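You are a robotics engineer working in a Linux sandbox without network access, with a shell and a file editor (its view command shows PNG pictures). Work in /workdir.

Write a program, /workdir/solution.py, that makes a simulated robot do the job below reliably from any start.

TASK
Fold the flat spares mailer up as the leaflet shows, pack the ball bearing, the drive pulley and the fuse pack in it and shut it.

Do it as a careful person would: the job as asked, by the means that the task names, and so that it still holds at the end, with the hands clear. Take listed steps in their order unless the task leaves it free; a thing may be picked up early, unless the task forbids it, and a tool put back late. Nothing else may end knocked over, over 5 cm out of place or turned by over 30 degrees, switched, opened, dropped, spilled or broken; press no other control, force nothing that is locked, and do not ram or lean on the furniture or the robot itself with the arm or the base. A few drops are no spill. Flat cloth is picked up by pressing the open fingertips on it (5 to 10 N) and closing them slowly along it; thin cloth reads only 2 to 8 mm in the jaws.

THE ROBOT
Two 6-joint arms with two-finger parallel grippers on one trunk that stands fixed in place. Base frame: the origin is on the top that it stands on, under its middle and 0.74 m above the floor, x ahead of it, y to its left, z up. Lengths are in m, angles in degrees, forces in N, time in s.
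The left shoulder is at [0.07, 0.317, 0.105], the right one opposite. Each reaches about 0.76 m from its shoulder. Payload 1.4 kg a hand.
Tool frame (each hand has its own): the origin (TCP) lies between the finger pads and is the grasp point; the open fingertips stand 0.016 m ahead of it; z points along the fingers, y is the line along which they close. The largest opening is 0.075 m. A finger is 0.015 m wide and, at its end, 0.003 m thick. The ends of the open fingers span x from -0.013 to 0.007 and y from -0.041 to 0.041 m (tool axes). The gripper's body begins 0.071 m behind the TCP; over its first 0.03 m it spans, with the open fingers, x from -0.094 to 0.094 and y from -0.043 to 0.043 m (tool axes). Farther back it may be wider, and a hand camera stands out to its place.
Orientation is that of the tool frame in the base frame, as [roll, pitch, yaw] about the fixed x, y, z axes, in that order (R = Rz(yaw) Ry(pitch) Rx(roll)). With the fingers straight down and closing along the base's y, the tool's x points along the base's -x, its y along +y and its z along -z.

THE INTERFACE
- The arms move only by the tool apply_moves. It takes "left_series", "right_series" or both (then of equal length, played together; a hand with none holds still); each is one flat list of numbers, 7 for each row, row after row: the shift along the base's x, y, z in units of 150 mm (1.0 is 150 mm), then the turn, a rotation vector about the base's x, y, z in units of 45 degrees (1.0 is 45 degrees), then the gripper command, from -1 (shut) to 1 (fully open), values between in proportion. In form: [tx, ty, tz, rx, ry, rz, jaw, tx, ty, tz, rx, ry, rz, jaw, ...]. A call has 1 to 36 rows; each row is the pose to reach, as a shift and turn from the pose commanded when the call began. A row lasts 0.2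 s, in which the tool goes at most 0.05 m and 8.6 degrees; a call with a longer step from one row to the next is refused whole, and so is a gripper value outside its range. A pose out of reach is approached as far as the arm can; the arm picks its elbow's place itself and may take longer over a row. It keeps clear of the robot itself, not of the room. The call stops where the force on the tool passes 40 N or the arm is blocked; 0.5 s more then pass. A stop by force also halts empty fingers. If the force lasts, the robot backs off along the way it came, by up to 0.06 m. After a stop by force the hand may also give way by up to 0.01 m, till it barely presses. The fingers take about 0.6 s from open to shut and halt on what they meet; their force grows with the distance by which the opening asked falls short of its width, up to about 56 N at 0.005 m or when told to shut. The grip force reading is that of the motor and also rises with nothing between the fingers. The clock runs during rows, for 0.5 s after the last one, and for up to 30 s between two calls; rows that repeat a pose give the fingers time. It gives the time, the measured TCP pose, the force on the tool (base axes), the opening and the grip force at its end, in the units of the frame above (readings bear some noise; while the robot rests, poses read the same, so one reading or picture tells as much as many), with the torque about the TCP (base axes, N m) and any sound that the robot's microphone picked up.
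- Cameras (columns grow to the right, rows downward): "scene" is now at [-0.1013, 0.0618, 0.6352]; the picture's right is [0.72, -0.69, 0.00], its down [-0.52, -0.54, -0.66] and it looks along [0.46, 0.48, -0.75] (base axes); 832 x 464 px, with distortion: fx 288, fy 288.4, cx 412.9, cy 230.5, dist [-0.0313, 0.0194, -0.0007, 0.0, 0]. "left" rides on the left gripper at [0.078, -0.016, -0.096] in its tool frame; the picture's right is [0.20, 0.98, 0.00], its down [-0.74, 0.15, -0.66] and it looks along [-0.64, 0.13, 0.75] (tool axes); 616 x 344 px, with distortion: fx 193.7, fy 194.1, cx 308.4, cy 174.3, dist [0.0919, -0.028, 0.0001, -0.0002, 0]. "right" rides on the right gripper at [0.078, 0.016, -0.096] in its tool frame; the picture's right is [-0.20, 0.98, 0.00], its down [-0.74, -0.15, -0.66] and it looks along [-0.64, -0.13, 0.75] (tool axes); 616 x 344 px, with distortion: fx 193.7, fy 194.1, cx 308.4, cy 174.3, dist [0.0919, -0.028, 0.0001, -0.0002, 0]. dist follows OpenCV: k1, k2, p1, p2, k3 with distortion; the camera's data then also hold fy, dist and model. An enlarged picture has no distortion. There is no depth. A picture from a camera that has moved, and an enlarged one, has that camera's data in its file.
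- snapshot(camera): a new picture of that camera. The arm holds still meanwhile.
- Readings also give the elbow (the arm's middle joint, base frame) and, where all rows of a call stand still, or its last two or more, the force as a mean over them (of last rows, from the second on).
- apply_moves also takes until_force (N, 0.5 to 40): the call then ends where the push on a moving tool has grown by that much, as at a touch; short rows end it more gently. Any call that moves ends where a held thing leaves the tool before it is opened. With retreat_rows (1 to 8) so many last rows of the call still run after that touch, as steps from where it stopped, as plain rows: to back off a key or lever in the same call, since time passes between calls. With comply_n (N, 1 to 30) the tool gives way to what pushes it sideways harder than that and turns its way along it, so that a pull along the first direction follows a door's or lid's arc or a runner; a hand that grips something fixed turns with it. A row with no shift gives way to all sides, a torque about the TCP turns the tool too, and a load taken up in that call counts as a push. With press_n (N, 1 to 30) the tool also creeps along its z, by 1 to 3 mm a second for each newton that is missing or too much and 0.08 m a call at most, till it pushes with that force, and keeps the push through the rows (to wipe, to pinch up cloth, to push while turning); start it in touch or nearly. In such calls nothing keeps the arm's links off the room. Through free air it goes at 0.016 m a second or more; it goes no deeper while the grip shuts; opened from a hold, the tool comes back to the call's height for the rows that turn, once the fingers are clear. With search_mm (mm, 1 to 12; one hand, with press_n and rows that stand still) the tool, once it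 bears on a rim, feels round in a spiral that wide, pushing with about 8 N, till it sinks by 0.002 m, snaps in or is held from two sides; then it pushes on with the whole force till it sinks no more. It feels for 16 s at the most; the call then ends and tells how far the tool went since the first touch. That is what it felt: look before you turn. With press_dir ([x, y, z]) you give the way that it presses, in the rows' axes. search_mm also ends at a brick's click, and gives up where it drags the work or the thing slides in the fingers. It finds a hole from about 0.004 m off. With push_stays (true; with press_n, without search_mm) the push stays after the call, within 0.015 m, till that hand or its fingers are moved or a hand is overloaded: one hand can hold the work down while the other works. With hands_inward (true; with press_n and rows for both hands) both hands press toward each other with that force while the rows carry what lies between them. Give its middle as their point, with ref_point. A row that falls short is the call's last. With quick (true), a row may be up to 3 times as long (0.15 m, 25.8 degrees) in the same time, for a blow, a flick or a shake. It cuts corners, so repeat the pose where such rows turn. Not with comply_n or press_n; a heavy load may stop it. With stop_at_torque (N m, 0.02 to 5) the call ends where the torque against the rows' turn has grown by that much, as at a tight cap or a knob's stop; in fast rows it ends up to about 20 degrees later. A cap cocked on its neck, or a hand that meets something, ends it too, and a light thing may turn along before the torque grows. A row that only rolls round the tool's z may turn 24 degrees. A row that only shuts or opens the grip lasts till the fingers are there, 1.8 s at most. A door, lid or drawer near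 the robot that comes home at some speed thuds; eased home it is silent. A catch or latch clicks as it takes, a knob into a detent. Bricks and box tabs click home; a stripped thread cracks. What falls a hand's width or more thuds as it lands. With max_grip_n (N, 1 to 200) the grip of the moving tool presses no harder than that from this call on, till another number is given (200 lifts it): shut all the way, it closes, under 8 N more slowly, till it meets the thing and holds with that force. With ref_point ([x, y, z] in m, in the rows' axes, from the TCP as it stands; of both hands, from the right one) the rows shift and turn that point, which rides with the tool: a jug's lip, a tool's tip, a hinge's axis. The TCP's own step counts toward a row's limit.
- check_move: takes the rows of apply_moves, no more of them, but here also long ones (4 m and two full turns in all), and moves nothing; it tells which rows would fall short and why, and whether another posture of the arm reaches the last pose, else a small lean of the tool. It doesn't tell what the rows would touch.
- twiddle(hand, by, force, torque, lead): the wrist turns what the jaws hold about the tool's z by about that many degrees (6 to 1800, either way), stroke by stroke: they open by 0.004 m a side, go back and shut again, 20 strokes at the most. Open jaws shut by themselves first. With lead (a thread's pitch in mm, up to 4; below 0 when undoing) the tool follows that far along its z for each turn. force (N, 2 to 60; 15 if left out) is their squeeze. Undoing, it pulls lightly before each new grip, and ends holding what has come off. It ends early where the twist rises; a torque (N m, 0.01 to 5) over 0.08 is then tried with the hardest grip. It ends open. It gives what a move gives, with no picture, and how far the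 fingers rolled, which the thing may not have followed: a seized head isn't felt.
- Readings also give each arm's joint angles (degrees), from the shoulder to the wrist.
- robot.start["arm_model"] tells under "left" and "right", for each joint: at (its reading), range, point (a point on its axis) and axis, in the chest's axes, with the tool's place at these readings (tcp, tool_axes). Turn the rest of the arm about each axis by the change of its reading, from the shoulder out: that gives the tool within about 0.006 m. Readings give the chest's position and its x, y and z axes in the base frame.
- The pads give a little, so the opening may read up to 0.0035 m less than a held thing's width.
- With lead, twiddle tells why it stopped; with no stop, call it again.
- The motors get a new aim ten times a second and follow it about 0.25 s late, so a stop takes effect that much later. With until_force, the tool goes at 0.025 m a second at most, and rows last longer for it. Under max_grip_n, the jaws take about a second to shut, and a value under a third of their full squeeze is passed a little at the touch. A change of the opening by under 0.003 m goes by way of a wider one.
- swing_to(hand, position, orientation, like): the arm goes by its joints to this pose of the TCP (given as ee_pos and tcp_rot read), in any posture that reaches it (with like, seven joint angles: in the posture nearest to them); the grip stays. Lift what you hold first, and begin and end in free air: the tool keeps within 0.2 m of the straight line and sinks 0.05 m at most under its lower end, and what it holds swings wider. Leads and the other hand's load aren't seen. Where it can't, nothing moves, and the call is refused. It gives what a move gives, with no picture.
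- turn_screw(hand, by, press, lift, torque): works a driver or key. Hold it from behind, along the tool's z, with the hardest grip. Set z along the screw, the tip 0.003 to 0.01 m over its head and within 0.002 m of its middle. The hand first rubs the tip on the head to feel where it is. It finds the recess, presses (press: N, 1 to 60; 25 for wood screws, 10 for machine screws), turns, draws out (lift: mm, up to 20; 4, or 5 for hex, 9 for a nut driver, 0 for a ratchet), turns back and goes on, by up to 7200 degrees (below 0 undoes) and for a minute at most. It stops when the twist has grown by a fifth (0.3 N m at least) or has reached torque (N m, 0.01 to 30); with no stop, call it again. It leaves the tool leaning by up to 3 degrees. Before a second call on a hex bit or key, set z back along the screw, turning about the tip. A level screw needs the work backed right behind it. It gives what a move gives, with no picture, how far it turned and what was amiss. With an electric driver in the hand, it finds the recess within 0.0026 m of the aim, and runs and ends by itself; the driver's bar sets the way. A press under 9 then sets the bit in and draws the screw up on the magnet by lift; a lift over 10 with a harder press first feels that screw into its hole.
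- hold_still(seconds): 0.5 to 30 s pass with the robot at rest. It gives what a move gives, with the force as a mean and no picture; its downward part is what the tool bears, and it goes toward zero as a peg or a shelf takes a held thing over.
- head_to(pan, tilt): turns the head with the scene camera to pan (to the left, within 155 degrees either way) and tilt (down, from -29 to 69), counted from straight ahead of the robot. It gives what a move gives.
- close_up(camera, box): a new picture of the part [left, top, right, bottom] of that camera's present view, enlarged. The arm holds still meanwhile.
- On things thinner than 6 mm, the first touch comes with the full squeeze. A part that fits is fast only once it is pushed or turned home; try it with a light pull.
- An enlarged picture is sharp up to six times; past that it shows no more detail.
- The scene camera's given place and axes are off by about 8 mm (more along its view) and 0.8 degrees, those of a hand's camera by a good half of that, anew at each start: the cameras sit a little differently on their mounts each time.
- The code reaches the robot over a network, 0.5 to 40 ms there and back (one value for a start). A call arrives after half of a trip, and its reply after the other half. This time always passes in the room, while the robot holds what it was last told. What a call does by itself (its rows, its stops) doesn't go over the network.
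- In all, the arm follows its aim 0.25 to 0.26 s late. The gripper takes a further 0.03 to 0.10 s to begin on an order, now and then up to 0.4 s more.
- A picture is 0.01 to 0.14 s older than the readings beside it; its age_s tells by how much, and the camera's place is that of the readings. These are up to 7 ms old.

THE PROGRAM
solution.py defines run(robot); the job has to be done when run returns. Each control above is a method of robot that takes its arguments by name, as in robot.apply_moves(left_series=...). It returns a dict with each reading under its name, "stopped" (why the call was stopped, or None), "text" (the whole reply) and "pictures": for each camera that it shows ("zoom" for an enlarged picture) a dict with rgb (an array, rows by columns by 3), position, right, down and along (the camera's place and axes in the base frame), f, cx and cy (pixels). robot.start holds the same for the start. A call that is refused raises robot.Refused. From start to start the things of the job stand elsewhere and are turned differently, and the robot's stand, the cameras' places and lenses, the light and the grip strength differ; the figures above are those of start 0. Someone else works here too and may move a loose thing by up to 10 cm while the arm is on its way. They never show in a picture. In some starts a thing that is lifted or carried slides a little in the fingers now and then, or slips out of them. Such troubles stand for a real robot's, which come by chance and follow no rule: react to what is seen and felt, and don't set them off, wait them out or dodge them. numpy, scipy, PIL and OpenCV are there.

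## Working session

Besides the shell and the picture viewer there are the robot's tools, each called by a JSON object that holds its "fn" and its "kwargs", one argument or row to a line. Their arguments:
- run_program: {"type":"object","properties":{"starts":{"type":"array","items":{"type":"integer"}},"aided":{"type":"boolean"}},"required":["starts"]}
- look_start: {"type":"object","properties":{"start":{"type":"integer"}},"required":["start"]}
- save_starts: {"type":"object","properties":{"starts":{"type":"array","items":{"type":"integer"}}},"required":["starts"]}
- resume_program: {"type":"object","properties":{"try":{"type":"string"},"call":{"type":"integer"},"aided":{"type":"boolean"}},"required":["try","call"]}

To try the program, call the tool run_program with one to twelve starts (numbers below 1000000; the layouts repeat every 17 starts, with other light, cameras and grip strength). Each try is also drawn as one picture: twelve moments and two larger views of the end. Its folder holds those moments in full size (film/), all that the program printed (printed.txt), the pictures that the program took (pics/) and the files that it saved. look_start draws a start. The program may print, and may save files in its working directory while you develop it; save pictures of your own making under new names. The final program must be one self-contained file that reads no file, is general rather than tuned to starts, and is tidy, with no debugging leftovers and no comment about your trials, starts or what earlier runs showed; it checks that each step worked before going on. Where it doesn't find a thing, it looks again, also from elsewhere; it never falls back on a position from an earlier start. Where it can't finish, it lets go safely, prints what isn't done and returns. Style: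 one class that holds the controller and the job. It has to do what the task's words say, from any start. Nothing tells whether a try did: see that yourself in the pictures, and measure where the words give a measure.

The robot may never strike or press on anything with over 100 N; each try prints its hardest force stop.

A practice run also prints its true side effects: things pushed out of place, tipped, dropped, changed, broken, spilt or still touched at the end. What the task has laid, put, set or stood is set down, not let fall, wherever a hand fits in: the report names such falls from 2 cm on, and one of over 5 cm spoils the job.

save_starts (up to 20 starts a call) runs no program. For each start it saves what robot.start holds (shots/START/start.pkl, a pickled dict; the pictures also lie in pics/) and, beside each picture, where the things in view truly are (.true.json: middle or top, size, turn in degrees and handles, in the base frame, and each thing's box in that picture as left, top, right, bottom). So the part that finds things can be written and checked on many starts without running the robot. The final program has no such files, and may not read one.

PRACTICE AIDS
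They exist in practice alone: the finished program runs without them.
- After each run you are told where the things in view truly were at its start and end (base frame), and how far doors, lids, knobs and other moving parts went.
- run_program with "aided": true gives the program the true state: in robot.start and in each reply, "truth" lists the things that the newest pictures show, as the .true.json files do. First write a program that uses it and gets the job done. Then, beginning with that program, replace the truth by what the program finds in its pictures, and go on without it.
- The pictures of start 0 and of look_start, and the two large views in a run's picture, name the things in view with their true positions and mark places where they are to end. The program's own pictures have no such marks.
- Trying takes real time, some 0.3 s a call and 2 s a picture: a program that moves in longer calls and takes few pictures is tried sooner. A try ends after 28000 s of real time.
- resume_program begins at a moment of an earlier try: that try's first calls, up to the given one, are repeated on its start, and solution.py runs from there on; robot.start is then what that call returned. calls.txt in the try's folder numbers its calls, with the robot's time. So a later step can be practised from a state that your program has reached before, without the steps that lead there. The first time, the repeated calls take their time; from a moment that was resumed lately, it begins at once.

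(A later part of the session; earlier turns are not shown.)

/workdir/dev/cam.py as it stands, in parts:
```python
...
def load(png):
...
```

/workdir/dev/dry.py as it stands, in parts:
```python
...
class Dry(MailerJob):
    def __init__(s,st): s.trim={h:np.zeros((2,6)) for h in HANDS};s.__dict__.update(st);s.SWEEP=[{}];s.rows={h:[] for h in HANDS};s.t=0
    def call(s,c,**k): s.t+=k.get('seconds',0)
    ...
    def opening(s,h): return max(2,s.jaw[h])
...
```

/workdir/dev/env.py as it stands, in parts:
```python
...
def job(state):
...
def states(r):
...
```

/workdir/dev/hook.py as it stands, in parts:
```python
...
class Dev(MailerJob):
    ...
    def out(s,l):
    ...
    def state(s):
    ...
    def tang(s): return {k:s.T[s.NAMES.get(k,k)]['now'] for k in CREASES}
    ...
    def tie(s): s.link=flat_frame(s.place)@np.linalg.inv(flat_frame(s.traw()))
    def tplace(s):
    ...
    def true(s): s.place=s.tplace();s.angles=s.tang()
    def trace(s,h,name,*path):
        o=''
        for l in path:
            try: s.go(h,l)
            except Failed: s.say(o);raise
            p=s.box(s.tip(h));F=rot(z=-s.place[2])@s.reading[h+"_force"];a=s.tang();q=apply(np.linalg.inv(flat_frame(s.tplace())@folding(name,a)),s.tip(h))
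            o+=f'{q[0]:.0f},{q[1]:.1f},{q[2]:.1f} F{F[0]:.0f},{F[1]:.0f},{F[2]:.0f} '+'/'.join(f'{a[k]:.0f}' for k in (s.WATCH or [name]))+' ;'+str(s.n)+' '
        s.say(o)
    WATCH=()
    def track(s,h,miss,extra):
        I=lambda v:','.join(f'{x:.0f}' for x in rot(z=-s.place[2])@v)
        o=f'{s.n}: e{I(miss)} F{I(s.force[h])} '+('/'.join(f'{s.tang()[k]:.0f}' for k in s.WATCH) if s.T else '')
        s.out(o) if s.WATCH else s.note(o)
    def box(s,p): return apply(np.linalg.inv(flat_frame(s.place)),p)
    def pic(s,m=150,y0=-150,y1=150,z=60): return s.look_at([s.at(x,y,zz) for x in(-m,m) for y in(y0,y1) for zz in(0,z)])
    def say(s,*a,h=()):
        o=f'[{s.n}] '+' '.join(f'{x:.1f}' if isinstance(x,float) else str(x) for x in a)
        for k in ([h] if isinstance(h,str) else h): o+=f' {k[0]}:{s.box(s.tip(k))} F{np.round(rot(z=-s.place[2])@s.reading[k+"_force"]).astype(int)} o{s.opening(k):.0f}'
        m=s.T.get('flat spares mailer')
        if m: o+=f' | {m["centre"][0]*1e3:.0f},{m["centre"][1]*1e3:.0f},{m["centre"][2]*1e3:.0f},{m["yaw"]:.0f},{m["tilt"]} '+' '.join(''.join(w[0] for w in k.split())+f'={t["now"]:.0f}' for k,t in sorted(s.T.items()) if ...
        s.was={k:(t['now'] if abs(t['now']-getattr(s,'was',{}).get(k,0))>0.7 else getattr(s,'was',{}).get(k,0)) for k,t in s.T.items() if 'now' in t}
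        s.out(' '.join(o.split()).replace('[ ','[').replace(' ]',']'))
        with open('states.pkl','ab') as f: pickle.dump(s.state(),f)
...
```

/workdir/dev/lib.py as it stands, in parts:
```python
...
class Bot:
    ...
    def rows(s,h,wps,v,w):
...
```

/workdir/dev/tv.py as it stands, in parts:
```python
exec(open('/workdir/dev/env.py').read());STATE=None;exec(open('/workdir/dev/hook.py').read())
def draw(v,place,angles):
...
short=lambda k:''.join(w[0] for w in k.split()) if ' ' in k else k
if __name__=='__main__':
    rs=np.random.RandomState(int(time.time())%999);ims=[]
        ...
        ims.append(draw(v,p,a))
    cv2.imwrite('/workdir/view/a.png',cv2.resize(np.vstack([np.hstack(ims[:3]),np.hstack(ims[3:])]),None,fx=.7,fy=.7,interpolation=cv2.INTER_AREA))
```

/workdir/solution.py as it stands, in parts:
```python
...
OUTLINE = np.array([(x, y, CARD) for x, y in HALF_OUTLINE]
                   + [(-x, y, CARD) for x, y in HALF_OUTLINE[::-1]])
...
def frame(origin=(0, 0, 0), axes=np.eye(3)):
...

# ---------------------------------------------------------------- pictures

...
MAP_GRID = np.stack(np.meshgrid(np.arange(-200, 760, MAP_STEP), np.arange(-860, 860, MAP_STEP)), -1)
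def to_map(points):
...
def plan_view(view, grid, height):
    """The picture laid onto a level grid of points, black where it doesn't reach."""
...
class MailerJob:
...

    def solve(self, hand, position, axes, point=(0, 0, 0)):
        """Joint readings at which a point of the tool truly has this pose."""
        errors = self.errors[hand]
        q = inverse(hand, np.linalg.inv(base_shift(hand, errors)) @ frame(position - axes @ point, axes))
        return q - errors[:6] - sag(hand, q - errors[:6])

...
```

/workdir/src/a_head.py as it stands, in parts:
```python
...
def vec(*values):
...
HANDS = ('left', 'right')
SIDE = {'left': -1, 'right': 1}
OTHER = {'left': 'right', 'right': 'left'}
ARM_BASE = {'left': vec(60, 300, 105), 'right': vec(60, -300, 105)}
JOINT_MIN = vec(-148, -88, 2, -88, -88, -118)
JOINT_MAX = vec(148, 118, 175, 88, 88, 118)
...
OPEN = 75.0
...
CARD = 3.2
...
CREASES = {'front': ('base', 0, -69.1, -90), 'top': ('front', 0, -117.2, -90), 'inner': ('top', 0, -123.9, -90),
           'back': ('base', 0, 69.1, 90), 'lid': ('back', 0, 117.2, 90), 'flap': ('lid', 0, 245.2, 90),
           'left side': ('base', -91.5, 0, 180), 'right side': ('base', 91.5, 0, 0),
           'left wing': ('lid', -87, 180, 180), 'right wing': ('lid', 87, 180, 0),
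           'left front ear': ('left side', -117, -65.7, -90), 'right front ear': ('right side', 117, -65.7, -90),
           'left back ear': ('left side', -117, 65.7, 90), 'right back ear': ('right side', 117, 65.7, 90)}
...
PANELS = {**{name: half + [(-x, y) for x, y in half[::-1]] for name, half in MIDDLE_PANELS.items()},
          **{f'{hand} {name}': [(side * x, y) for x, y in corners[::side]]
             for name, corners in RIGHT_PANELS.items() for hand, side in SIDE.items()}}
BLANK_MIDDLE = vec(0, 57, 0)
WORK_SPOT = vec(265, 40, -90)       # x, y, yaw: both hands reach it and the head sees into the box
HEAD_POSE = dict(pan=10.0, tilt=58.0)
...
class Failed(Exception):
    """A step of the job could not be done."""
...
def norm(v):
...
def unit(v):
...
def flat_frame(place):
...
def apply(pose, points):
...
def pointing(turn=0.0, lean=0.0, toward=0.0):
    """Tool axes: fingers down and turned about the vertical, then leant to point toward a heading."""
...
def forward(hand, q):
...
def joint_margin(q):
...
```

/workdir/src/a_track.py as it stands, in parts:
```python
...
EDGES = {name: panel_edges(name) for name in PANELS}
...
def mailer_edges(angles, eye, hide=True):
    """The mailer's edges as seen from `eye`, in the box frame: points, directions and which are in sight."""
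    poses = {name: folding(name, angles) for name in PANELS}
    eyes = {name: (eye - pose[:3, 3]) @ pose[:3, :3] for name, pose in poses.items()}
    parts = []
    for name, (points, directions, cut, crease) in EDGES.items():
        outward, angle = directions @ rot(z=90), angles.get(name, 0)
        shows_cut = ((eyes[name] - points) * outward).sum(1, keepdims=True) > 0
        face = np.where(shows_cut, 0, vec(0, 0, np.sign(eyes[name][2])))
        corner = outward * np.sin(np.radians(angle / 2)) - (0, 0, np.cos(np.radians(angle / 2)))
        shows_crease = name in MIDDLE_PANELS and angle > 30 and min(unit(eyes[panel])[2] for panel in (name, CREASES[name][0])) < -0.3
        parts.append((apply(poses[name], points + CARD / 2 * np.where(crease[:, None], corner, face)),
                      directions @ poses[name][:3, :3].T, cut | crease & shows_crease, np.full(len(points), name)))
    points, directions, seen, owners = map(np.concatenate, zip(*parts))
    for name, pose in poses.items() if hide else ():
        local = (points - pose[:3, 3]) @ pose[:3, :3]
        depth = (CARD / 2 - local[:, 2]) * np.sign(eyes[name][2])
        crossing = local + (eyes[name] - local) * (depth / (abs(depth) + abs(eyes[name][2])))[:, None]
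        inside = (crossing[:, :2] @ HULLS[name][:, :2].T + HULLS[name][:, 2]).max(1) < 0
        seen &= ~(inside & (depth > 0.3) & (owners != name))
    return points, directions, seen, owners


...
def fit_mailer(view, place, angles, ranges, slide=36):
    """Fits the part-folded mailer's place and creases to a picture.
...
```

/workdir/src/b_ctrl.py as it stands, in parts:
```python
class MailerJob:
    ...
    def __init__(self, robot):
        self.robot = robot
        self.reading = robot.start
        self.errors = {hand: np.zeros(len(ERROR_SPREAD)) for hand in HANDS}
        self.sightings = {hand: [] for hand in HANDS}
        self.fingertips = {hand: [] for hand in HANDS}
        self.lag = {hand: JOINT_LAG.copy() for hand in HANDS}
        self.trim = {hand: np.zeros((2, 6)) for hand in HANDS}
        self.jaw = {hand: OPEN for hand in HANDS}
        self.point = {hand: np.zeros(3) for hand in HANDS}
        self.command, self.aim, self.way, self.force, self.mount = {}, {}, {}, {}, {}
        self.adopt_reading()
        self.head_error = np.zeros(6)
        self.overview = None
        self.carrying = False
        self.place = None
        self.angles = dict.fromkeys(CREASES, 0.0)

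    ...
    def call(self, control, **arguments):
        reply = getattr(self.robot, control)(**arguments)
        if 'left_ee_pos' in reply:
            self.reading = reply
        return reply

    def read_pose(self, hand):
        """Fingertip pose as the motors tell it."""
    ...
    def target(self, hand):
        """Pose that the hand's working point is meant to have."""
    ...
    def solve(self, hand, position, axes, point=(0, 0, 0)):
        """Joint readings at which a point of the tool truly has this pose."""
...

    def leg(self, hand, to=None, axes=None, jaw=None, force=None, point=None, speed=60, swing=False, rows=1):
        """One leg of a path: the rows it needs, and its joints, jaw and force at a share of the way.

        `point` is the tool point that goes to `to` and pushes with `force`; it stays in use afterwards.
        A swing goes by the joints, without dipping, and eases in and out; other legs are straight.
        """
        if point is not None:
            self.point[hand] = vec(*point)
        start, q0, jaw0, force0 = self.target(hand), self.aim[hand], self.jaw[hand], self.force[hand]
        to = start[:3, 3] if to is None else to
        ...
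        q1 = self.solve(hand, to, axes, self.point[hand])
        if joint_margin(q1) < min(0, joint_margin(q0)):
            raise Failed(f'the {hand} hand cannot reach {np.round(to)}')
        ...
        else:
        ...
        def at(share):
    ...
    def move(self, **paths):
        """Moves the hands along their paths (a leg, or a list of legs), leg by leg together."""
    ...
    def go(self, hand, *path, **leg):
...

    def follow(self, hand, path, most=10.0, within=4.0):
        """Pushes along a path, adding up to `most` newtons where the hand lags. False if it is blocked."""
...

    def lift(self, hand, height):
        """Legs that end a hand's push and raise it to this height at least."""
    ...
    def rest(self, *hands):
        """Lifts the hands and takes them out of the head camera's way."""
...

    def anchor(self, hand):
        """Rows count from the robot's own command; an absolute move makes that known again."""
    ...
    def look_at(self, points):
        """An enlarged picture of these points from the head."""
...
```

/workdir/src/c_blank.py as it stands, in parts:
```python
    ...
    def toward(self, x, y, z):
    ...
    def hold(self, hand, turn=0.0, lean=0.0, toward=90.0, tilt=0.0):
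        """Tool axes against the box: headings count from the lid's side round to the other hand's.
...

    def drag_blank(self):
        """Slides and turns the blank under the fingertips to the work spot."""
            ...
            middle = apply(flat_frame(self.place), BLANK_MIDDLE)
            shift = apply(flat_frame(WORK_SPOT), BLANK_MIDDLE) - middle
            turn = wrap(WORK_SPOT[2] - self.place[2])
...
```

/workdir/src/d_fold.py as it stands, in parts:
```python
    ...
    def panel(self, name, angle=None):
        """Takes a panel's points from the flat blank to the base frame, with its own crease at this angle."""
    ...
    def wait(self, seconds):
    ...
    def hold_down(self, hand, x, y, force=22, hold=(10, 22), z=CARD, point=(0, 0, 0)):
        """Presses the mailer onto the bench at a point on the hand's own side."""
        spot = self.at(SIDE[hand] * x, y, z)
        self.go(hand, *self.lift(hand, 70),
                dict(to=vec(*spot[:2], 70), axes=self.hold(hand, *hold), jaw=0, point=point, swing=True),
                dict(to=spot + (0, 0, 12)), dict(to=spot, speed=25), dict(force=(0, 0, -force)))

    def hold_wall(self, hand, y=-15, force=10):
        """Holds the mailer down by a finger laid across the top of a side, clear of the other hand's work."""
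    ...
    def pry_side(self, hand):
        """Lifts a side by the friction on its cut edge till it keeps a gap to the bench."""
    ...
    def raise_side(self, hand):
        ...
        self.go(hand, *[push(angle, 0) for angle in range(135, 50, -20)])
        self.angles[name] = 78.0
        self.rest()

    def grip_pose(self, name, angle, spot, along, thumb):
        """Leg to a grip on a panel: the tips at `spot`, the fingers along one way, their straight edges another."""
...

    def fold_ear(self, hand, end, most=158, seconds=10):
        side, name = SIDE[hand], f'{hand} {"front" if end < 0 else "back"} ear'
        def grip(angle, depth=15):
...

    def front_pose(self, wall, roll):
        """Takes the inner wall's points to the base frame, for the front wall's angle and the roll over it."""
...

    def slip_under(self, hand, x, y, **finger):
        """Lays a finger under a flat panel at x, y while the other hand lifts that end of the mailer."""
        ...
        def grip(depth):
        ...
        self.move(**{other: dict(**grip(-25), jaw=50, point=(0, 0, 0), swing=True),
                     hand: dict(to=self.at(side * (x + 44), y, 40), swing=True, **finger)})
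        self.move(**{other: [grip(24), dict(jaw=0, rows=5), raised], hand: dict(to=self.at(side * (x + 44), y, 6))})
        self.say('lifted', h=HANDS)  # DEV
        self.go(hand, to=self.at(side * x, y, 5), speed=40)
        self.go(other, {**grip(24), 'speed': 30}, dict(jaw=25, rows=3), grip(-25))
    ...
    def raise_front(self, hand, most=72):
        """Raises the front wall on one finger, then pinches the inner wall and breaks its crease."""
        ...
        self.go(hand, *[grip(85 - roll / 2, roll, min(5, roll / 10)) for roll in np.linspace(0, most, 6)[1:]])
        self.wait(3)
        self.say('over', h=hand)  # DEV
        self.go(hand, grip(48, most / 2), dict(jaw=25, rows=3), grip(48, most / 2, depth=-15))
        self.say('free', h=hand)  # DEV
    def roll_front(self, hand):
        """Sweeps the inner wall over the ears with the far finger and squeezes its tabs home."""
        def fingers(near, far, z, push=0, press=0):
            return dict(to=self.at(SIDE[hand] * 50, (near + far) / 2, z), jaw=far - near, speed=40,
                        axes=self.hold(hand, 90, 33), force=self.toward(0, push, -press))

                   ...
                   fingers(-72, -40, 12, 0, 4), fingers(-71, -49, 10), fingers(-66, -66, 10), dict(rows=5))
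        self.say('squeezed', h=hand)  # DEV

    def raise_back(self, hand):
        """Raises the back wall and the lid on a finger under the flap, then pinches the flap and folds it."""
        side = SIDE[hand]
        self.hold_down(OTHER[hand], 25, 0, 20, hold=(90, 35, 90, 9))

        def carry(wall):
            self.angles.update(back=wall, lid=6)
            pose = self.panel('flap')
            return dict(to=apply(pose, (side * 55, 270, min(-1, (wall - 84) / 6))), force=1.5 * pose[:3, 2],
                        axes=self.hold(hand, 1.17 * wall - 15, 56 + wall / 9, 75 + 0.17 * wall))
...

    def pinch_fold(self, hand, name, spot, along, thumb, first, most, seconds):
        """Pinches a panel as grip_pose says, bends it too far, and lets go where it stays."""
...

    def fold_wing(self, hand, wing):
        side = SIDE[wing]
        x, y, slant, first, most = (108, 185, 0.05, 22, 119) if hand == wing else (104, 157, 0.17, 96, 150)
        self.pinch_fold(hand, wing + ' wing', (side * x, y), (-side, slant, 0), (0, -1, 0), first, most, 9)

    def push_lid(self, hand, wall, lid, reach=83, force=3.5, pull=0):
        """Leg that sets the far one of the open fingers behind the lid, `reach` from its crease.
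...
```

```bash
cd /workdir && python3 - <<'EOF'
import re
s=open('src/a_track.py').read()
s=s.replace("corner = outward * np.sin(np.radians(angle / 2)) - (0, 0, np.cos(np.radians(angle / 2)))","corner = outward * np.tan(np.radians(min(angle, 90) / 2)) - (0, 0, 1)")
open('src/a_track.py','w').write(s)
s=open('src/b_ctrl.py').read()
s=s[:s.index("    def follow(")]+s[s.index("    def lift("):]
s=s.replace("""            self.reading = reply
        return reply
""","""            self.reading = reply
        self.clicks += sum(line.count('click') for line in reply['text'].splitlines() if 'heard' in line)
        return reply
""").replace("        self.carrying = False\n","        self.carrying = False\n        self.clicks = 0\n")
s=s.replace("""            self.go(hand, *self.lift(hand, 70),
                    dict(to=ARM_BASE[hand] + (185, 0, 0), axes=pointing(), point=(0, 0, 0), swing=True))
""","""            spot = ARM_BASE[hand] + (185, 0, 0)
            if norm(self.target(hand)[:3, 3] - spot) > 1:
                self.go(hand, *self.lift(hand, 70), dict(to=spot, axes=pointing(), point=(0, 0, 0), swing=True))
""")
s=s.replace("    def anchor(","""    def let_go(self):
        \"\"\"Ends all pushes and grips, and takes the hands away.\"\"\"
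        self.move(**{hand: [dict(force=(0, 0, 0)), dict(jaw=min(OPEN, self.opening(hand) + 20), rows=3)]
                     for hand in HANDS})
        self.rest()

    def anchor(""")
open('src/b_ctrl.py','w').write(s)

s=open('src/d_fold.py').read()
s=s.replace("most=72","most=100").replace("self.wait(3)\n        self.say('over'","self.wait(5)\n        self.say('over'")
s=s.replace("grip(48, most / 2), dict(jaw=25, rows=3), grip(48, most / 2, depth=-15))","grip(40, 75, 2), grip(45, 52), dict(jaw=25, rows=3), grip(45, 52, depth=-15))\n        self.angles.update(front=43, top=1, inner=53)")
s=s.replace("axes=self.hold(hand, 90, 33), force","axes=self.hold(hand, 90, 30), force")
s=s.replace("""        self.say('squeezed', h=hand)  # DEV
""","""        self.say('squeezed', h=hand)  # DEV
        self.angles.update(front=90, top=85, inner=95, **{side + ' side': 89 for side in HANDS})
        self.clicks = 0
        self.hold_down(OTHER[hand], 45, -63, 28, hold=(0, 15), z=54)
        for jaw in (12, 0, 14, 0, 13, 0, 16):
            self.trace(hand, 'base', dict(jaw=jaw, rows=5))
            if self.clicks > 1:
                break
        self.go(OTHER[hand], *self.lift(OTHER[hand], 80))
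        self.go(hand, jaw=30, rows=3)
""")
s=s.replace("""        self.angles[name] = 78.0
        self.rest()
""","""        self.angles[name] = 78.0
""")
s=s[:s.index("    def push_lid(")]+'''    def shut_lid(self, hand):
        """Swings the lid over on the far finger, tucks the flap in with the near one and lowers both."""
        side, other, first = SIDE[hand], OTHER[hand], dict(self.angles)

        def push(wall, lid, force):
            self.angles.update(back=wall, lid=lid)
            pose = self.panel('lid')
            x, gap, drag, lean = (np.interp(wall + lid, (35, 90, 120, 145), values) for values in (
                (62, 58, 52, 48), (-15, -1, -2, -3), (0, 0, -0.2, -0.4), (58, 62, 50, 35)))
            return dict(to=apply(pose, (side * x, 200, gap)), axes=self.hold(hand, min(90, wall + lid), lean),
                        jaw=OPEN, point=(0, -39 * side, 0), force=force * pose[:3, :3] @ (0, drag, 1))

        def tuck(lid, jaw, tilt, force=2.5):
            self.angles.update(back=90, lid=lid)
            pose, axes = self.panel('lid'), self.hold(hand, 90, 35, 90, tilt)
            return dict(to=apply(pose, (side * 48, 201, -4)) + side * (jaw / 2 + 1.5) * axes[:, 1], axes=axes, jaw=jaw,
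                        point=(0, 0, 0), force=force * pose[:3, 2], speed=30, rows=2)

        self.hold_wall(other, -48, 20)
        behind = push(first['back'] - 5, first['lid'], 0)
        self.go(hand, dict(behind, to=behind['to'] + self.toward(55 * side, 0, 5), swing=True), behind)
        self.trace(hand, 'lid', *[push(first['back'] + share * (90 - first['back']), first['lid'] + 6 * share, 2.3 * share)
                        for share in (0.25, 0.5, 0.75, 1)],
                *[push(90, lid, 2.5) for lid in (20, 30, 40) if lid > first['lid'] + 6],
                tuck(50, OPEN, 10), tuck(55, OPEN, 20), tuck(57, 52, 20), tuck(62, 51, 20))
        self.go(other, dict(force=(0, 0, 0)), dict(to=self.at(-125 * side, -45, 54)))
        self.trace(hand, 'lid', tuck(68, 52, 20, 3), tuck(71, 52, 20, 3.5), tuck(74, 52, 18, 4), tuck(77, 54, 14, 4),
                tuck(79, OPEN, 5, 4.5), tuck(81, OPEN, 0, 4.5))
        self.angles.update(back=90, lid=88, flap=90)

'''
open('src/d_fold.py','w').write(s)
EOF
cat > src/f_job.py <<'EOF'
    # ------------------------------------------------------------ the job

    def observe(self, ranges):
        """Finds the mailer anew, and the angles of these creases between their bounds."""
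        corners = np.vstack([apply(self.panel(name), [(x, y, 0) for x, y in outline])
                             for name, outline in PANELS.items()])
        for slide in (32, 100):
            view = self.look_at(np.vstack([corners + shift for shift in (-slide / 2, slide / 2) * vec(1, 1, 0)[:, None].T.repeat(2, 0).T.T[:, :1] * 0 + np.outer((-0.5, 0.5), (slide, slide, 0))]))
EOF
cat > src/f_job.py <<'EOF'
    # ------------------------------------------------------------ the job

    def observe(self, ranges):
        """Finds the mailer anew, and the angles of these creases between their bounds."""
        corners = np.vstack([apply(self.panel(name), EDGES[name][0]) for name in PANELS])
        for slide, margin in ((32, vec(12, 0, 0)), (100, vec(80, 80, 0))):
            view = self.look_at(np.vstack([corners - margin, corners + margin]))
            place, angles, borne = fit_mailer(view, self.place, self.angles, ranges, slide)
            self.compare(place, angles, ranges, borne)  # DEV
            if borne['all'] > 0.7:
                self.place = place
                self.angles.update({name: angles[name] for name in ranges})
                return
        raise Failed('the mailer is not to be made out')

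    def insist(self, step, ranges, least, tries=3):
        """Repeats a step till the picture shows creases folded as far as `least` asks."""
        def wanting():
            return [name for name, angle in least.items() if self.angles[name] < angle]

        for _ in range(tries):
            if wanting():
                try:
                    step()
                except Failed as trouble:
                    print(f'Folding the {wanting()[0]} was cut short: {trouble}')
                    self.let_go()
                self.rest()
                self.observe(ranges)
        if wanting():
            raise Failed(f'the {wanting()[0]} does not stay folded')

    def fold_sides(self):
        for hand in HANDS:
            self.pry_side(hand)
        self.rest()
        self.observe({})
        for hand in HANDS:
            self.insist(lambda: self.raise_side(hand), {hand + ' side': (0, 95)}, {hand + ' side': 70}, 1)

    def fold_ears(self):
        for end, holder in (('back', (70, -148, 10, (90, 30))), ('front', (80, 100, 10, (90, 40)))):
            for hand in HANDS:
                def step():
                    self.hold_down(OTHER[hand], *holder)
                    self.fold_ear(hand, 1 if end == 'back' else -1)

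                name = f'{hand} {end} ear'
                self.insist(step, {hand + ' side': (55, 95), name: (-20, 110)}, {name: 89})

    def fold_front(self, hand='right'):
        def lift_front():
            self.slip_under(hand, 64, -144, axes=self.hold(hand, 165, 52), jaw=OPEN, point=(0, 39 * SIDE[hand], 0))
            self.raise_front(hand)

        def roll():
            self.hold_down(OTHER[hand], 40, 18, 20, hold=(90, 35, 90, -12))
            self.roll_front(hand)

        self.WATCH = ('front', 'top', 'inner', 'right front ear', 'right side')  # DEV
        self.insist(lift_front, dict(front=(0, 70), inner=(0, 75)), dict(front=30, inner=40), 1)
        self.insist(roll, dict(front=(30, 92), top=(0, 90), inner=(40, 125)), dict(front=84), 2)

    def fold_back(self, hand='right'):
        def step():
            self.slip_under(hand, 55, 270, axes=self.hold(hand, -15, 56, 75), jaw=OPEN, point=(0, -39 * SIDE[hand], 0))
            self.raise_back(hand)

        self.WATCH = ('back', 'lid', 'flap')  # DEV
        self.insist(step, dict(back=(0, 60), flap=(0, 90)), dict(back=25, flap=60), 1)

    def fold_wings(self):
        for wing in HANDS:
            name = wing + ' wing'
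            self.insist(lambda: self.fold_wing(wing, wing), {'back': (20, 55), name: (0, 85)}, {name: 60})
        for wing in HANDS:
            def step():
                hand = OTHER[wing]
                over = dict(to=self.at(SIDE[hand] * 90, 60, 150), axes=self.hold(hand, 0, 35, 0), swing=True)
                self.go(hand, over)
                self.fold_wing(hand, wing)
                self.go(hand, over)

            name = wing + ' wing'
            self.insist(step, {'back': (20, 55), name: (50, 100)}, {name: 80})
EOF
python3 - <<'EOF'
s=open('/workdir/dev/hook.py').read()
s=s.replace("    WATCH=()\n","""    WATCH=()
    def compare(s,place,angles,ranges,borne):
        sh=lambda k:''.join(w[0] for w in k.split()) if ' ' in k else k
        if not s.T: return s.out(f'  obs {place} {borne["all"]:.2f} '+' '.join(f'{sh(k)}{angles[k]:.0f}' for k in ranges))
        t=s.tang();s.out(' '.join((f'  obs{s.n} {place} err{place-s.tplace()} {borne["all"]:.2f} '+' '.join(f'{sh(k)}={t[k]:.0f}{angles[k]-t[k]:+.0f}' for k in ranges)).split()))
    def observe(s,r): super().observe(r);s.keep()
    def keep(s):
        with open('states.pkl','ab') as f: pickle.dump(s.state(),f)
""")
open('/workdir/dev/hook.py','w').write(s)
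s=open('/workdir/dev/dry.py').read()
s=s.replace("    def trace(","""    clicks=0
    def observe(s,r):
        if 'back' in r: s.angles.update(back=41 if 'flap' in r else 34,lid=0)
    def trace(""")
open('/workdir/dev/dry.py','w').write(s)
EOF
cat > dev/x.py <<'EOF'


def main(s):
    s.tie();s.fold_sides();s.fold_ears();s.fold_front();s.fold_back();s.fold_wings();s.shut_lid('right');s.rest();s.observe(dict(lid=(40,96)))
EOF
python3 - <<'EOF'
exec(open('/workdir/dev/env.py').read())
for r,n in(('020',82),('056',318)):
    j=job(states(r)[n]);print(j.place)
    for h in HANDS:
        p=j.at(SIDE[h]*60,0,20);q=j.solve(h,p,j.hold(h,30,30));print(h,forward(h,q)[:3,3]-p)
EOF
time python3 dev/dry.py dev/x.py 020 82 '(265,40,-90)' | cut -c1-170
```

```text
[246.1  38.7 -86.7]
left [14.5 -8.5  8.2]
right [17.4  1.2  1.1]
[266.7  35.5 -84.6]
left [14.8 -8.2  7.9]
right [17.2  1.2  0.6]Traceback (most recent call last):
  File "/workdir/dev/dry.py", line 32, in <module>
    main(s);print('dry time',round(s.t))
    ~~~~^^^
  File "<string>", line 4, in main
  File "<string>", line 1085, in fold_sides
  File "<string>", line 846, in pry_side
  File "<string>", line 835, in hold_down
  File "<string>", line 584, in go
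  File "<string>", line 581, in move
  File "/workdir/dev/dry.py", line 14, in send
    w=clearance(s,[{h:s.rows[h][i] if s.rows[h] else (s.aim[h],s.jaw[h]) for h in HANDS} for i in list(range(0,n,2))+[n-1]])
  File "<string>", line 21, in clearance
AttributeError: 'Dry' object has no attribute 'angles'

real	0m0.718s
user	0m0.809s
sys	0m0.069s
```

```bash
cd /workdir && sed -i 's/def __init__(s,st): s.trim=/def __init__(s,st): s.angles=dict.fromkeys(CREASES,0.);s.trim=/' dev/dry.py && time python3 dev/dry.py dev/x.py 020 82 '(265,30,-90)' | cut -c1-170
```

```text
pry_side {'l':[-144,-0,-1]} lf:ls=2
pry_side {'r':[147,-0,14]} rf:rs=3
raise_side {'l':[-125,-0,1]} lbody-bench=12 lf:ls=1
raise_side {'r':[125,-0,1]} rbody-bench=12 rf:rs=1
hold_down {'r':[70,-148,3]} rf:inner=1
fold_ear {'l':[-91,99,34]} lf:lbe=1
Folding the left back ear was cut short: the left hand cannot reach [299. 116.  35.]Traceback (most recent call last):
  File "<string>", line 1074, in insist
  File "<string>", line 1096, in step
  File "<string>", line 902, in fold_ear
  File "<string>", line 584, in go
  File "<string>", line 572, in move
  File "<string>", line 538, in leg
Failed: the left hand cannot reach [299. 116.  35.]

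During handling of the above exception, another exception occurred:

Traceback (most recent call last):
  File "/workdir/dev/dry.py", line 32, in <module>
    main(s);print('dry time',round(s.t))
    ~~~~^^^
  File "<string>", line 4, in main
  File "<string>", line 1099, in fold_ears
  File "<string>", line 1077, in insist
  File "<string>", line 655, in let_go
  File "<string>", line 581, in move
  File "/workdir/dev/dry.py", line 14, in send
    w=clearance(s,[{h:s.rows[h][i] if s.rows[h] else (s.aim[h],s.jaw[h]) for h in HANDS} for i in list(range(0,n,2))+[n-1]])
                      ~~~~~~~~~^^^
IndexError: list index out of range

real	0m8.425s
user	0m8.105s
sys	0m0.099s
```

```bash
cd /workdir && cat > dev/margin.py <<'EOF'
# margin.py x.py place... : least joint margin of each step for nominal arms
exec(open('/workdir/dev/env.py').read());W=dict;L='left'
jm=joint_margin;joint_margin=lambda q:jm(q)+(99 if sys._getframe(1).f_code.co_name=='leg' else 0)
class Dry(MailerJob):
    def __init__(s,st):
        s.angles=dict.fromkeys(CREASES,0.);s.trim={h:np.zeros((2,6)) for h in HANDS};s.__dict__.update(st);s.M={};s.clicks=0;s.t=0
        s.errors={h:np.zeros(18) for h in HANDS}
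    def call(s,c,**k): s.t+=k.get('seconds',0)
    def settle(s,*a,**k): pass
    def joints(s,h): return s.aim[h]
    def tip(s,h): return s.target(h)[:3,3]+.01
    def opening(s,h): return max(2.5,s.jaw[h])
    def send(s,rows):
        f=sys._getframe();N=[]
        while f.f_code.co_name!='main': N.append(f.f_code.co_name);f=f.f_back
        N=[n for n in N if n not in('send','move','go','trace','insist','step','<lambda>','pinch_fold')] or ['main']
        for h in rows:
            q=min((q for q,_ in rows[h]),key=jm);k=(N[-1][-5:]+'.'+N[0].replace('_','')[:7],h[0]);m=np.minimum(q-JOINT_MIN,JOINT_MAX-q)
            s.M[k]=min(s.M.get(k,(99,0)),(round(m.min()),int(m.argmin()+1)*int(np.sign(q[m.argmin()]-(90 if m.argmin()==2 else 0)))))
        s.t+=.2*len(rows[h])+.5
    def say(s,*a,**k): pass
    note=pic=true=tie=say
    def observe(s,r):
        if 'back' in r and 'lid' not in r: s.angles.update(back=41 if 'flap' in r else 34,lid=0)
    def trace(s,h,n,*p): s.go(h,*p)
exec(open(sys.argv[1]).read())
for p in sys.argv[2:]:
    s=Dry(states('020')[82]);s.place=vec(*eval(p));main(s)
    print(p,f't={s.t:.0f}',' '.join(f'{k[0]}:{k[1]}{v[0]}(j{v[1]})' for k,v in s.M.items() if v[0]<9))
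EOF
python3 dev/margin.py dev/x.py 280,40,-90 280,20,-90 280,0,-90 260,0,-90 300,0,-90
```

```text
280,40,-90 t=600 _ears.foldear:l-5(j6) _ears.foldear:r7(j-6) front.slipund:r5(j3) wings.foldwin:r2(j4)
280,20,-90 t=600 _ears.foldear:l-2(j6) _ears.foldear:r4(j-6) front.slipund:r4(j3)
280,0,-90 t=599 _ears.foldear:l1(j6) _ears.foldear:r1(j-6) front.slipund:r3(j3)
260,0,-90 t=599 _ears.foldear:l4(j6) _ears.foldear:r4(j-6) front.slipund:r2(j3)
300,0,-90 t=601 _ears.foldear:l-1(j6) _ears.foldear:r-1(j-6) front.slipund:r5(j3)
```

```bash
cd /workdir && cat > dev/y.py <<'EOF'
exec(open('/workdir/dev/env.py').read())
j=job(states('056')[318]);j.errors={h:np.zeros(18) for h in HANDS};j.angles=dict.fromkeys(CREASES,0.)
j.angles.update({'left side':78,'right side':78})
def mg(h,legs):
    q=min((j.solve(h,l['to'],l['axes'],l.get('point',(0,0,0))) for l in legs),key=joint_margin);m=np.minimum(q-JOINT_MIN,JOINT_MAX-q);return f'{m.min():.0f}j{m.argmin()+1}'
for pl in((280,30,-90),(280,-30,-90),(300,50,-85)):
  j.place=vec(*pl)
  for end in(1,-1):
    print(pl,end,[(sl,mg('left',[j.grip_pose('left '+('back' if end>0 else 'front')+' ear',a,vec(-123,end*100,1.6)-o*unit(vec(1,-end*sl,0)),(1,-end*sl,0),(0,-end,0)) for a,o in((12,35),(12,0),(90,0),(158,0),(95,38))])) for sl in(-.2,0,.1,.2,.3,.45)])
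j.place=vec(280,30,-90)
for lean in(45,52):
  for tw in(75,90,105,120):
    o=[]
    for x,z in((108,40),(108,6),(64,5)):
        q=j.solve('right',j.at(x,-144,z),j.hold('right',tw+75,lean,tw),(0,39,0));o.append(q.round().astype(int).tolist())
    print(lean,tw,*o)
EOF
python3 dev/y.py
```

```text
(280, 30, -90) 1 [(-0.2, '-10j6'), (0, '-2j6'), (0.1, '2j6'), (0.2, '4j4'), (0.3, '-5j4'), (0.45, '-48j4')]
(280, 30, -90) -1 [(-0.2, '-3j6'), (0, '12j6'), (0.1, '19j6'), (0.2, '19j4'), (0.3, '15j4'), (0.45, '9j4')]
(280, -30, -90) 1 [(-0.2, '-1j6'), (0, '7j6'), (0.1, '10j6'), (0.2, '0j4'), (0.3, '-12j4'), (0.45, '-41j4')]
(280, -30, -90) -1 [(-0.2, '8j6'), (0, '19j6'), (0.1, '23j4'), (0.2, '17j4'), (0.3, '11j4'), (0.45, '3j4')]
(300, 50, -85) 1 [(-0.2, '-10j6'), (0, '-2j6'), (0.1, '2j6'), (0.2, '4j4'), (0.3, '-5j4'), (0.45, '-22j4')]
(300, 50, -85) -1 [(-0.2, '-2j6'), (0, '13j6'), (0.1, '20j6'), (0.2, '19j4'), (0.3, '15j4'), (0.45, '9j4')]
45 75 [82, -43, 156, 21, -5, -70] [82, -40, 163, 11, -5, -70] [84, -24, 157, 1, -6, -69]
45 90 [71, -45, 156, 24, 13, -89] [71, -42, 163, 14, 13, -89] [76, -26, 158, 3, 10, -85]
45 105 [61, -40, 154, 31, 30, -110] [61, -37, 161, 21, 30, -110] [67, -24, 156, 9, 26, -104]
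45 120 [53, -31, 148, 42, 41, -135] [53, -27, 155, 31, 41, -135] [61, -18, 150, 20, 38, -125]
52 75 [83, -52, 162, 16, -6, -70] [83, -48, 170, 6, -6, -70] [85, -28, 164, -8, -8, -69]
52 90 [68, -53, 162, 20, 17, -89] [68, -50, 170, 10, 17, -89] [74, -31, 165, -6, 13, -85]
52 105 [55, -45, 159, 27, 38, -112] [55, -42, 166, 16, 38, -112] [63, -28, 162, 1, 32, -104]
52 120 [46, -31, 151, 41, 50, -140] [46, -27, 157, 30, 50, -140] [55, -19, 155, 15, 46, -127]
```

```bash
cd /workdir && python3 - <<'EOF'
s=open('src/d_fold.py').read()
a=s.index("    def pinch_fold(");b=s.index("    def fold_wing(")
s=s[:a]+s[b:]
a=s.index("    def fold_ear(");b=s.index("    def front_pose(")
s=s[:a]+'''    def pinch_fold(self, hand, name, x, y, slants, first, most, seconds=10):
        """Pinches an ear or a wing at x, y from its outer edge, bends it too far, and lets go where it stays.

        Of the fingers' slants toward the base's middle, it takes the first that leaves the joints room.
        """
        def grip(angle, slant, out=0):
            along = unit(vec(-np.sign(x), -np.sign(y) * slant, 0))
            return self.grip_pose(name, angle, vec(x, y, CARD / 2) - out * along, along, (0, -np.sign(y), 0))

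        last = max(0.59 * most, first)
        slant = max(slants, key=lambda slant: min(7, self.room(
            hand, [grip(first, slant, 38), grip(first, slant), grip(most, slant), grip(last, slant, 38)])))
        self.go(hand, **grip(first, slant, 38), jaw=60, point=(0, 0, 0), swing=True)
        self.go(hand, grip(first, slant), dict(jaw=0, rows=7), dict(rows=2))
        self.say('pinched', slant, h=hand)  # DEV
        if self.opening(hand) < 1:
            raise Failed(f'the fingers missed the {name}')
        self.go(hand, *[grip(angle, slant) for angle in np.linspace(first, most, 13)[1:]])
        self.wait(seconds)
        self.say('over', h=hand)  # DEV
        self.angles[name] = 0.59 * most
        self.go(hand, *[grip(angle, slant) for angle in np.linspace(most, last, 7)[1:]],
                dict(jaw=26, rows=3), grip(last, slant, 38))

    def fold_ear(self, hand, end):
        name = f'{hand} {end} ear'
        self.pinch_fold(hand, name, SIDE[hand] * 123, 100 if end == 'back' else -100, (0, 0.05, 0.1, 0.15, 0.2),
                        max(14, self.angles[name]), 158)

'''+s[b:]
s=s.replace("""        side = SIDE[wing]
        x, y, slant, first, most = (108, 185, 0.05, 22, 119) if hand == wing else (104, 157, 0.17, 96, 150)
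        self.pinch_fold(hand, wing + ' wing', (side * x, y), (-side, slant, 0), (0, -1, 0), first, most, 9)
""","""        if hand == wing:
            self.pinch_fold(hand, wing + ' wing', SIDE[wing] * 108, 185, (-0.05, -0.1, 0, -0.15, -0.2), 22, 119, 9)
        else:
            over = dict(to=self.at(SIDE[hand] * 90, 60, 150), axes=self.hold(hand, 0, 35, 0), swing=True)
            self.go(hand, over)
            self.pinch_fold(hand, wing + ' wing', SIDE[wing] * 104, 157, (-0.17, -0.1, -0.25, -0.05), 96, 150, 9)
            self.go(hand, over)
""")
s=s.replace("""    def slip_under(self, hand, x, y, **finger):""","""    def slip_under(self, hand, x, y, turn, lean, toward):""")
s=s.replace("""hand: dict(to=self.at(side * (x + 44), y, 40), swing=True, **finger)})""","""hand: dict(to=self.at(side * (x + 44), y, 40), axes=self.hold(hand, turn, lean - 8, toward),
                                jaw=OPEN, point=(0, -39 * side * np.sign(y), 0), swing=True)})""")
s=s.replace("self.go(hand, to=self.at(side * x, y, 5), speed=40)","self.go(hand, to=self.at(side * x, y, 5), axes=self.hold(hand, turn, lean, toward), speed=40)")
open('src/d_fold.py','w').write(s)
s=open('src/b_ctrl.py').read()
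s=s.replace("    def leg(",'''    def room(self, hand, legs):
        """How near to a joint's end these legs take the arm."""
        return min(joint_margin(self.solve(hand, leg['to'], leg['axes'], leg.get('point', (0, 0, 0)))) for leg in legs)

    def leg(''').replace("if joint_margin(q1) < min(0, joint_margin(q0)):","if joint_margin(q1) < min(-5, joint_margin(q0)) or q1[2] < 10:")
open('src/b_ctrl.py','w').write(s)
s=open('src/f_job.py').read()
s=s.replace("self.fold_ear(hand, 1 if end == 'back' else -1)","self.fold_ear(hand, end)")
s=s.replace("self.slip_under(hand, 64, -144, axes=self.hold(hand, 165, 52), jaw=OPEN, point=(0, 39 * SIDE[hand], 0))","self.slip_under(hand, 64, -144, 165, 52, 90)")
s=s.replace("self.slip_under(hand, 55, 270, axes=self.hold(hand, -15, 56, 75), jaw=OPEN, point=(0, -39 * SIDE[hand], 0))","self.slip_under(hand, 55, 270, -15, 56, 75)")
s=s[:s.index("        for wing in HANDS:\n            def step")]+"""        for wing in HANDS:
            name = wing + ' wing'
            self.insist(lambda: self.fold_wing(OTHER[wing], wing), {'back': (20, 55), name: (50, 100)}, {name: 80})
"""
open('src/f_job.py','w').write(s)
s=open('src/c_blank.py').read()
s=s.replace("shift = apply(flat_frame(WORK_SPOT), BLANK_MIDDLE) - middle","shift = apply(flat_frame(WORK_SPOT), BLANK_MIDDLE) + self.arms_offset() - middle")
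s=s.replace("    def drag_blank(",'''    def arms_offset(self):
        """How far the place where the head sees the hands at work lies from where their motors tell."""
        spot = vec(*WORK_SPOT[:2], 20)
        return np.mean([spot - forward(hand, self.solve(hand, spot, pointing(0, 20, 90 * SIDE[hand])))[:3, 3]
                        for hand in HANDS], 0) * (1, 1, 0)

    def drag_blank(''')
open('src/c_blank.py','w').write(s)
s=open('src/a_head.py').read().replace("WORK_SPOT = vec(265, 40, -90) ","WORK_SPOT = vec(280, 15, -90) ");open('src/a_head.py','w').write(s)
EOF
python3 dev/margin.py dev/x.py 280,40,-90 280,15,-90 280,-20,-90 295,15,-85 265,15,-95; python3 dev/dry.py dev/x.py 020 82 '(264,18,-90)' | cut -c1-170 | grep -v "^[a-z_]* {[^}]*}\( [lr]f:[a-z]*=[0-9]\)*$"
```

```text
280,40,-90 t=600 _ears.foldear:l3(j4) _ears.foldear:r7(j-6) wings.foldwin:r7(j4)
280,15,-90 t=599 _ears.foldear:l5(j6) _ears.foldear:r7(j-6) front.slipund:r7(j3)
280,-20,-90 t=599 _ears.foldear:l6(j6) _ears.foldear:r4(j-6) front.slipund:r4(j3) front.raisefr:r8(j3)
Folding the back was cut short: the right hand cannot reach [573. -60.  40.]
raise_side {'l':[-125,-0,1]} lbody-bench=12 lf:ls=1
raise_side {'r':[125,-0,1]} rbody-bench=12 rf:rs=1
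pinch_fold {'l':[-86,34,35]} left q=[-45.  -5. 127.  41.  -3. 111.]
hold_down {'l':[-70,-148,3]} lcam-own=7 lf:inner=2
pinch_fold {'r':[86,34,35]} right q=[  45.    5.  116.   49.    8. -112.]
rest {'l':[-282,-19,105]} lcam-own=8
trace {'r':[50,-66,10]} rf:inner=1 rb:inner=7 rf:rfe=1
raise_back {'r':[100,170,152]} rb:rw=6 rf:lid=1 rf:rw=1
pinch_fold {'r':[77,155,82]} right q=[ 46.  47.  52.  81. -46.  56.]
dry time 607Traceback (most recent call last):
  File "/workdir/dev/margin.py", line 28, in <module>
    s=Dry(states('020')[82]);s.place=vec(*eval(p));main(s)
                                                   ~~~~^^^
  File "<string>", line 4, in main
  File "<string>", line 1132, in fold_back
  File "<string>", line 1093, in insist
Failed: the flap does not stay folded
```

```bash
cd /workdir && ls shots/0 shots/0/pics; python3 -c "
import json
for t in json.load(open('/workdir/shots/0/pics/000_scene.true.json'))[:2]: print(t)" 2>&1 | cut -c1-300; cat dev/true_poses.json | tr -d ' \n' | cut -c1-900
```

```text
shots/0:
pics
start.pkl

shots/0/pics:
000_left.json
000_left.png
000_left.true.json
000_right.json
000_right.png
000_right.true.json
000_scene.json
000_scene.png
000_scene.true.json
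Traceback (most recent call last):
  File "<string>", line 3, in <module>
    for t in json.load(open('/workdir/shots/0/pics/000_scene.true.json'))[:2]: print(t)
             ~~~~~~~~~~~~~~~~~~~~~~~~~~~~~~~~~~~~~~~~~~~~~~~~~~~~~~~~~~~~^^^^
KeyError: slice(None, 2, None)
[[0.19980510773653126,0.2080000736606423,94.94689725050212],[0.1448282932478423,-0.13176001066607165,97.94507006618859],[0.25385727629684324,0.19968674310917187,94.19785244215254],[0.2512535637721258,-0.016124812034986127,106.1261832410803],[0.2581607551949432,0.08860215926099871,-11.726469195309933],[0.22332335651545254,0.29786306826336706,97.69686427291785],[0.2287686069619321,-0.29609484079501225,168.94630632902573],[0.30470559577055234,0.3355845249518365,89.61654721883963],[0.2928815302878425,0.27941713908717297,104.61216500152204],[0.21409355083787618,0.22157813645418412,76.61301018546305],[0.3176359558888786,0.15716306947194272,171.61073775007662],[0.3385830828390377,0.046161205827116115,49.465491224628174],[0.15984320821324077,0.08196849397577731,-64.54765622420064],[0.22282576736616055,0.24202886649030156,95.06797643092779],[0.26931767671692336,0.28969527297382835,69.945878845611
```

```bash
cd /workdir && sed -i 's/self.hold(hand, turn, lean - 8, toward)/self.hold(hand, turn, lean - 8 * (y < 0), toward)/' src/d_fold.py; sed -n '/^def main/,/^QUIET/p' runs/020*/solution.py | cut -c1-200; cat > dev/lay.py <<'EOF'
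exec(open('/workdir/dev/env.py').read())
def shot(i,cam='scene'):
    st=pickle.load(open(f'/workdir/shots/{i}/start.pkl','rb'));p=st['pictures'][cam]
    pose=frame(1e3*vec(*p['position']),np.array([p[k] for k in('right','down','along')]).T)
    T={}
    for c in('scene','left','right'):
        t=json.load(open(f'/workdir/shots/{i}/pics/000_{c}.true.json'));t=t['things'] if 'things' in t else t
        for x in (t if isinstance(t,list) else [dict(v,name=k) for k,v in t.items()]): T[x['name']]=x
    return dict(rgb=np.asarray(p['rgb'],np.float32),told=pose,pose=pose,focal=vec(p['f'],p.get('fy',p['f'])),centre=vec(p['cx'],p['cy']),dist=p.get('dist',(0,0))),T,st
if __name__=='__main__':
    ims=[]
    for i in range(17):
        v,T,st=shot(i);im=plan_view(v,MAP_GRID,3).astype(np.uint8)
        cv2.polylines(im,[to_map(apply(flat_frame(WORK_SPOT),OUTLINE))],True,(255,255,0))
        for k,c in(('ball bearing',(255,0,0)),('drive pulley',(0,80,255)),('fuse pack',(0,255,0))):
            if k in T: cv2.circle(im,tuple(map(int,to_map(1e3*vec(*T[k].get('centre',T[k].get('middle')))))),10,c,2)
        im=np.ascontiguousarray(im.transpose(1,0,2)[::-1,::-1]);cv2.putText(im,str(i),(4,20),0,.7,(255,255,255),2);ims.append(im)
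    ims+=[0*im]*3
    cv2.imwrite('/workdir/view/a.png',np.vstack([np.hstack(ims[k:k+4]) for k in range(0,20,4)])[...,::-1])
EOF
python3 dev/lay.py
```

```text
def main(s):
    s.rest();s.call('head_to',**HEAD_POSE);s.drag_blank();s.calibrate()
    for h in HANDS:
        e=np.array([apply(seen@np.linalg.inv(s.mount[h]@nudge(s.errors[h][12:18])),(0,0,0))-arm_pose(h,q,s.errors[h],pl)[:3,3] for q,pl,seen,w in s.sightings[h]]);s.say(len(e),np.sqrt((e**2).mean(0)))
    s.rest();s.say("rest")
    h='right';o='left'
    s.move(left=W(to=s.at(-40,30,15),axes=s.hold(o,20,15),swing=True),right=W(to=s.at(145,0,15),axes=s.hold(h,0,40),point=(0,-39,0),jaw=75,swing=True));s.settle(h,o);s.say('hover',h=HANDS)
    s.go(o,W(to=s.at(-40,30,3),speed=25),W(force=(0,0,-18)))
    for z in (6,4,2,0,-2,-4): s.go(h,to=s.at(145,0,z),speed=20);s.say(z,h=h)
    s.say(h=o);s.look(h);s.pic()

QUIET=False
```

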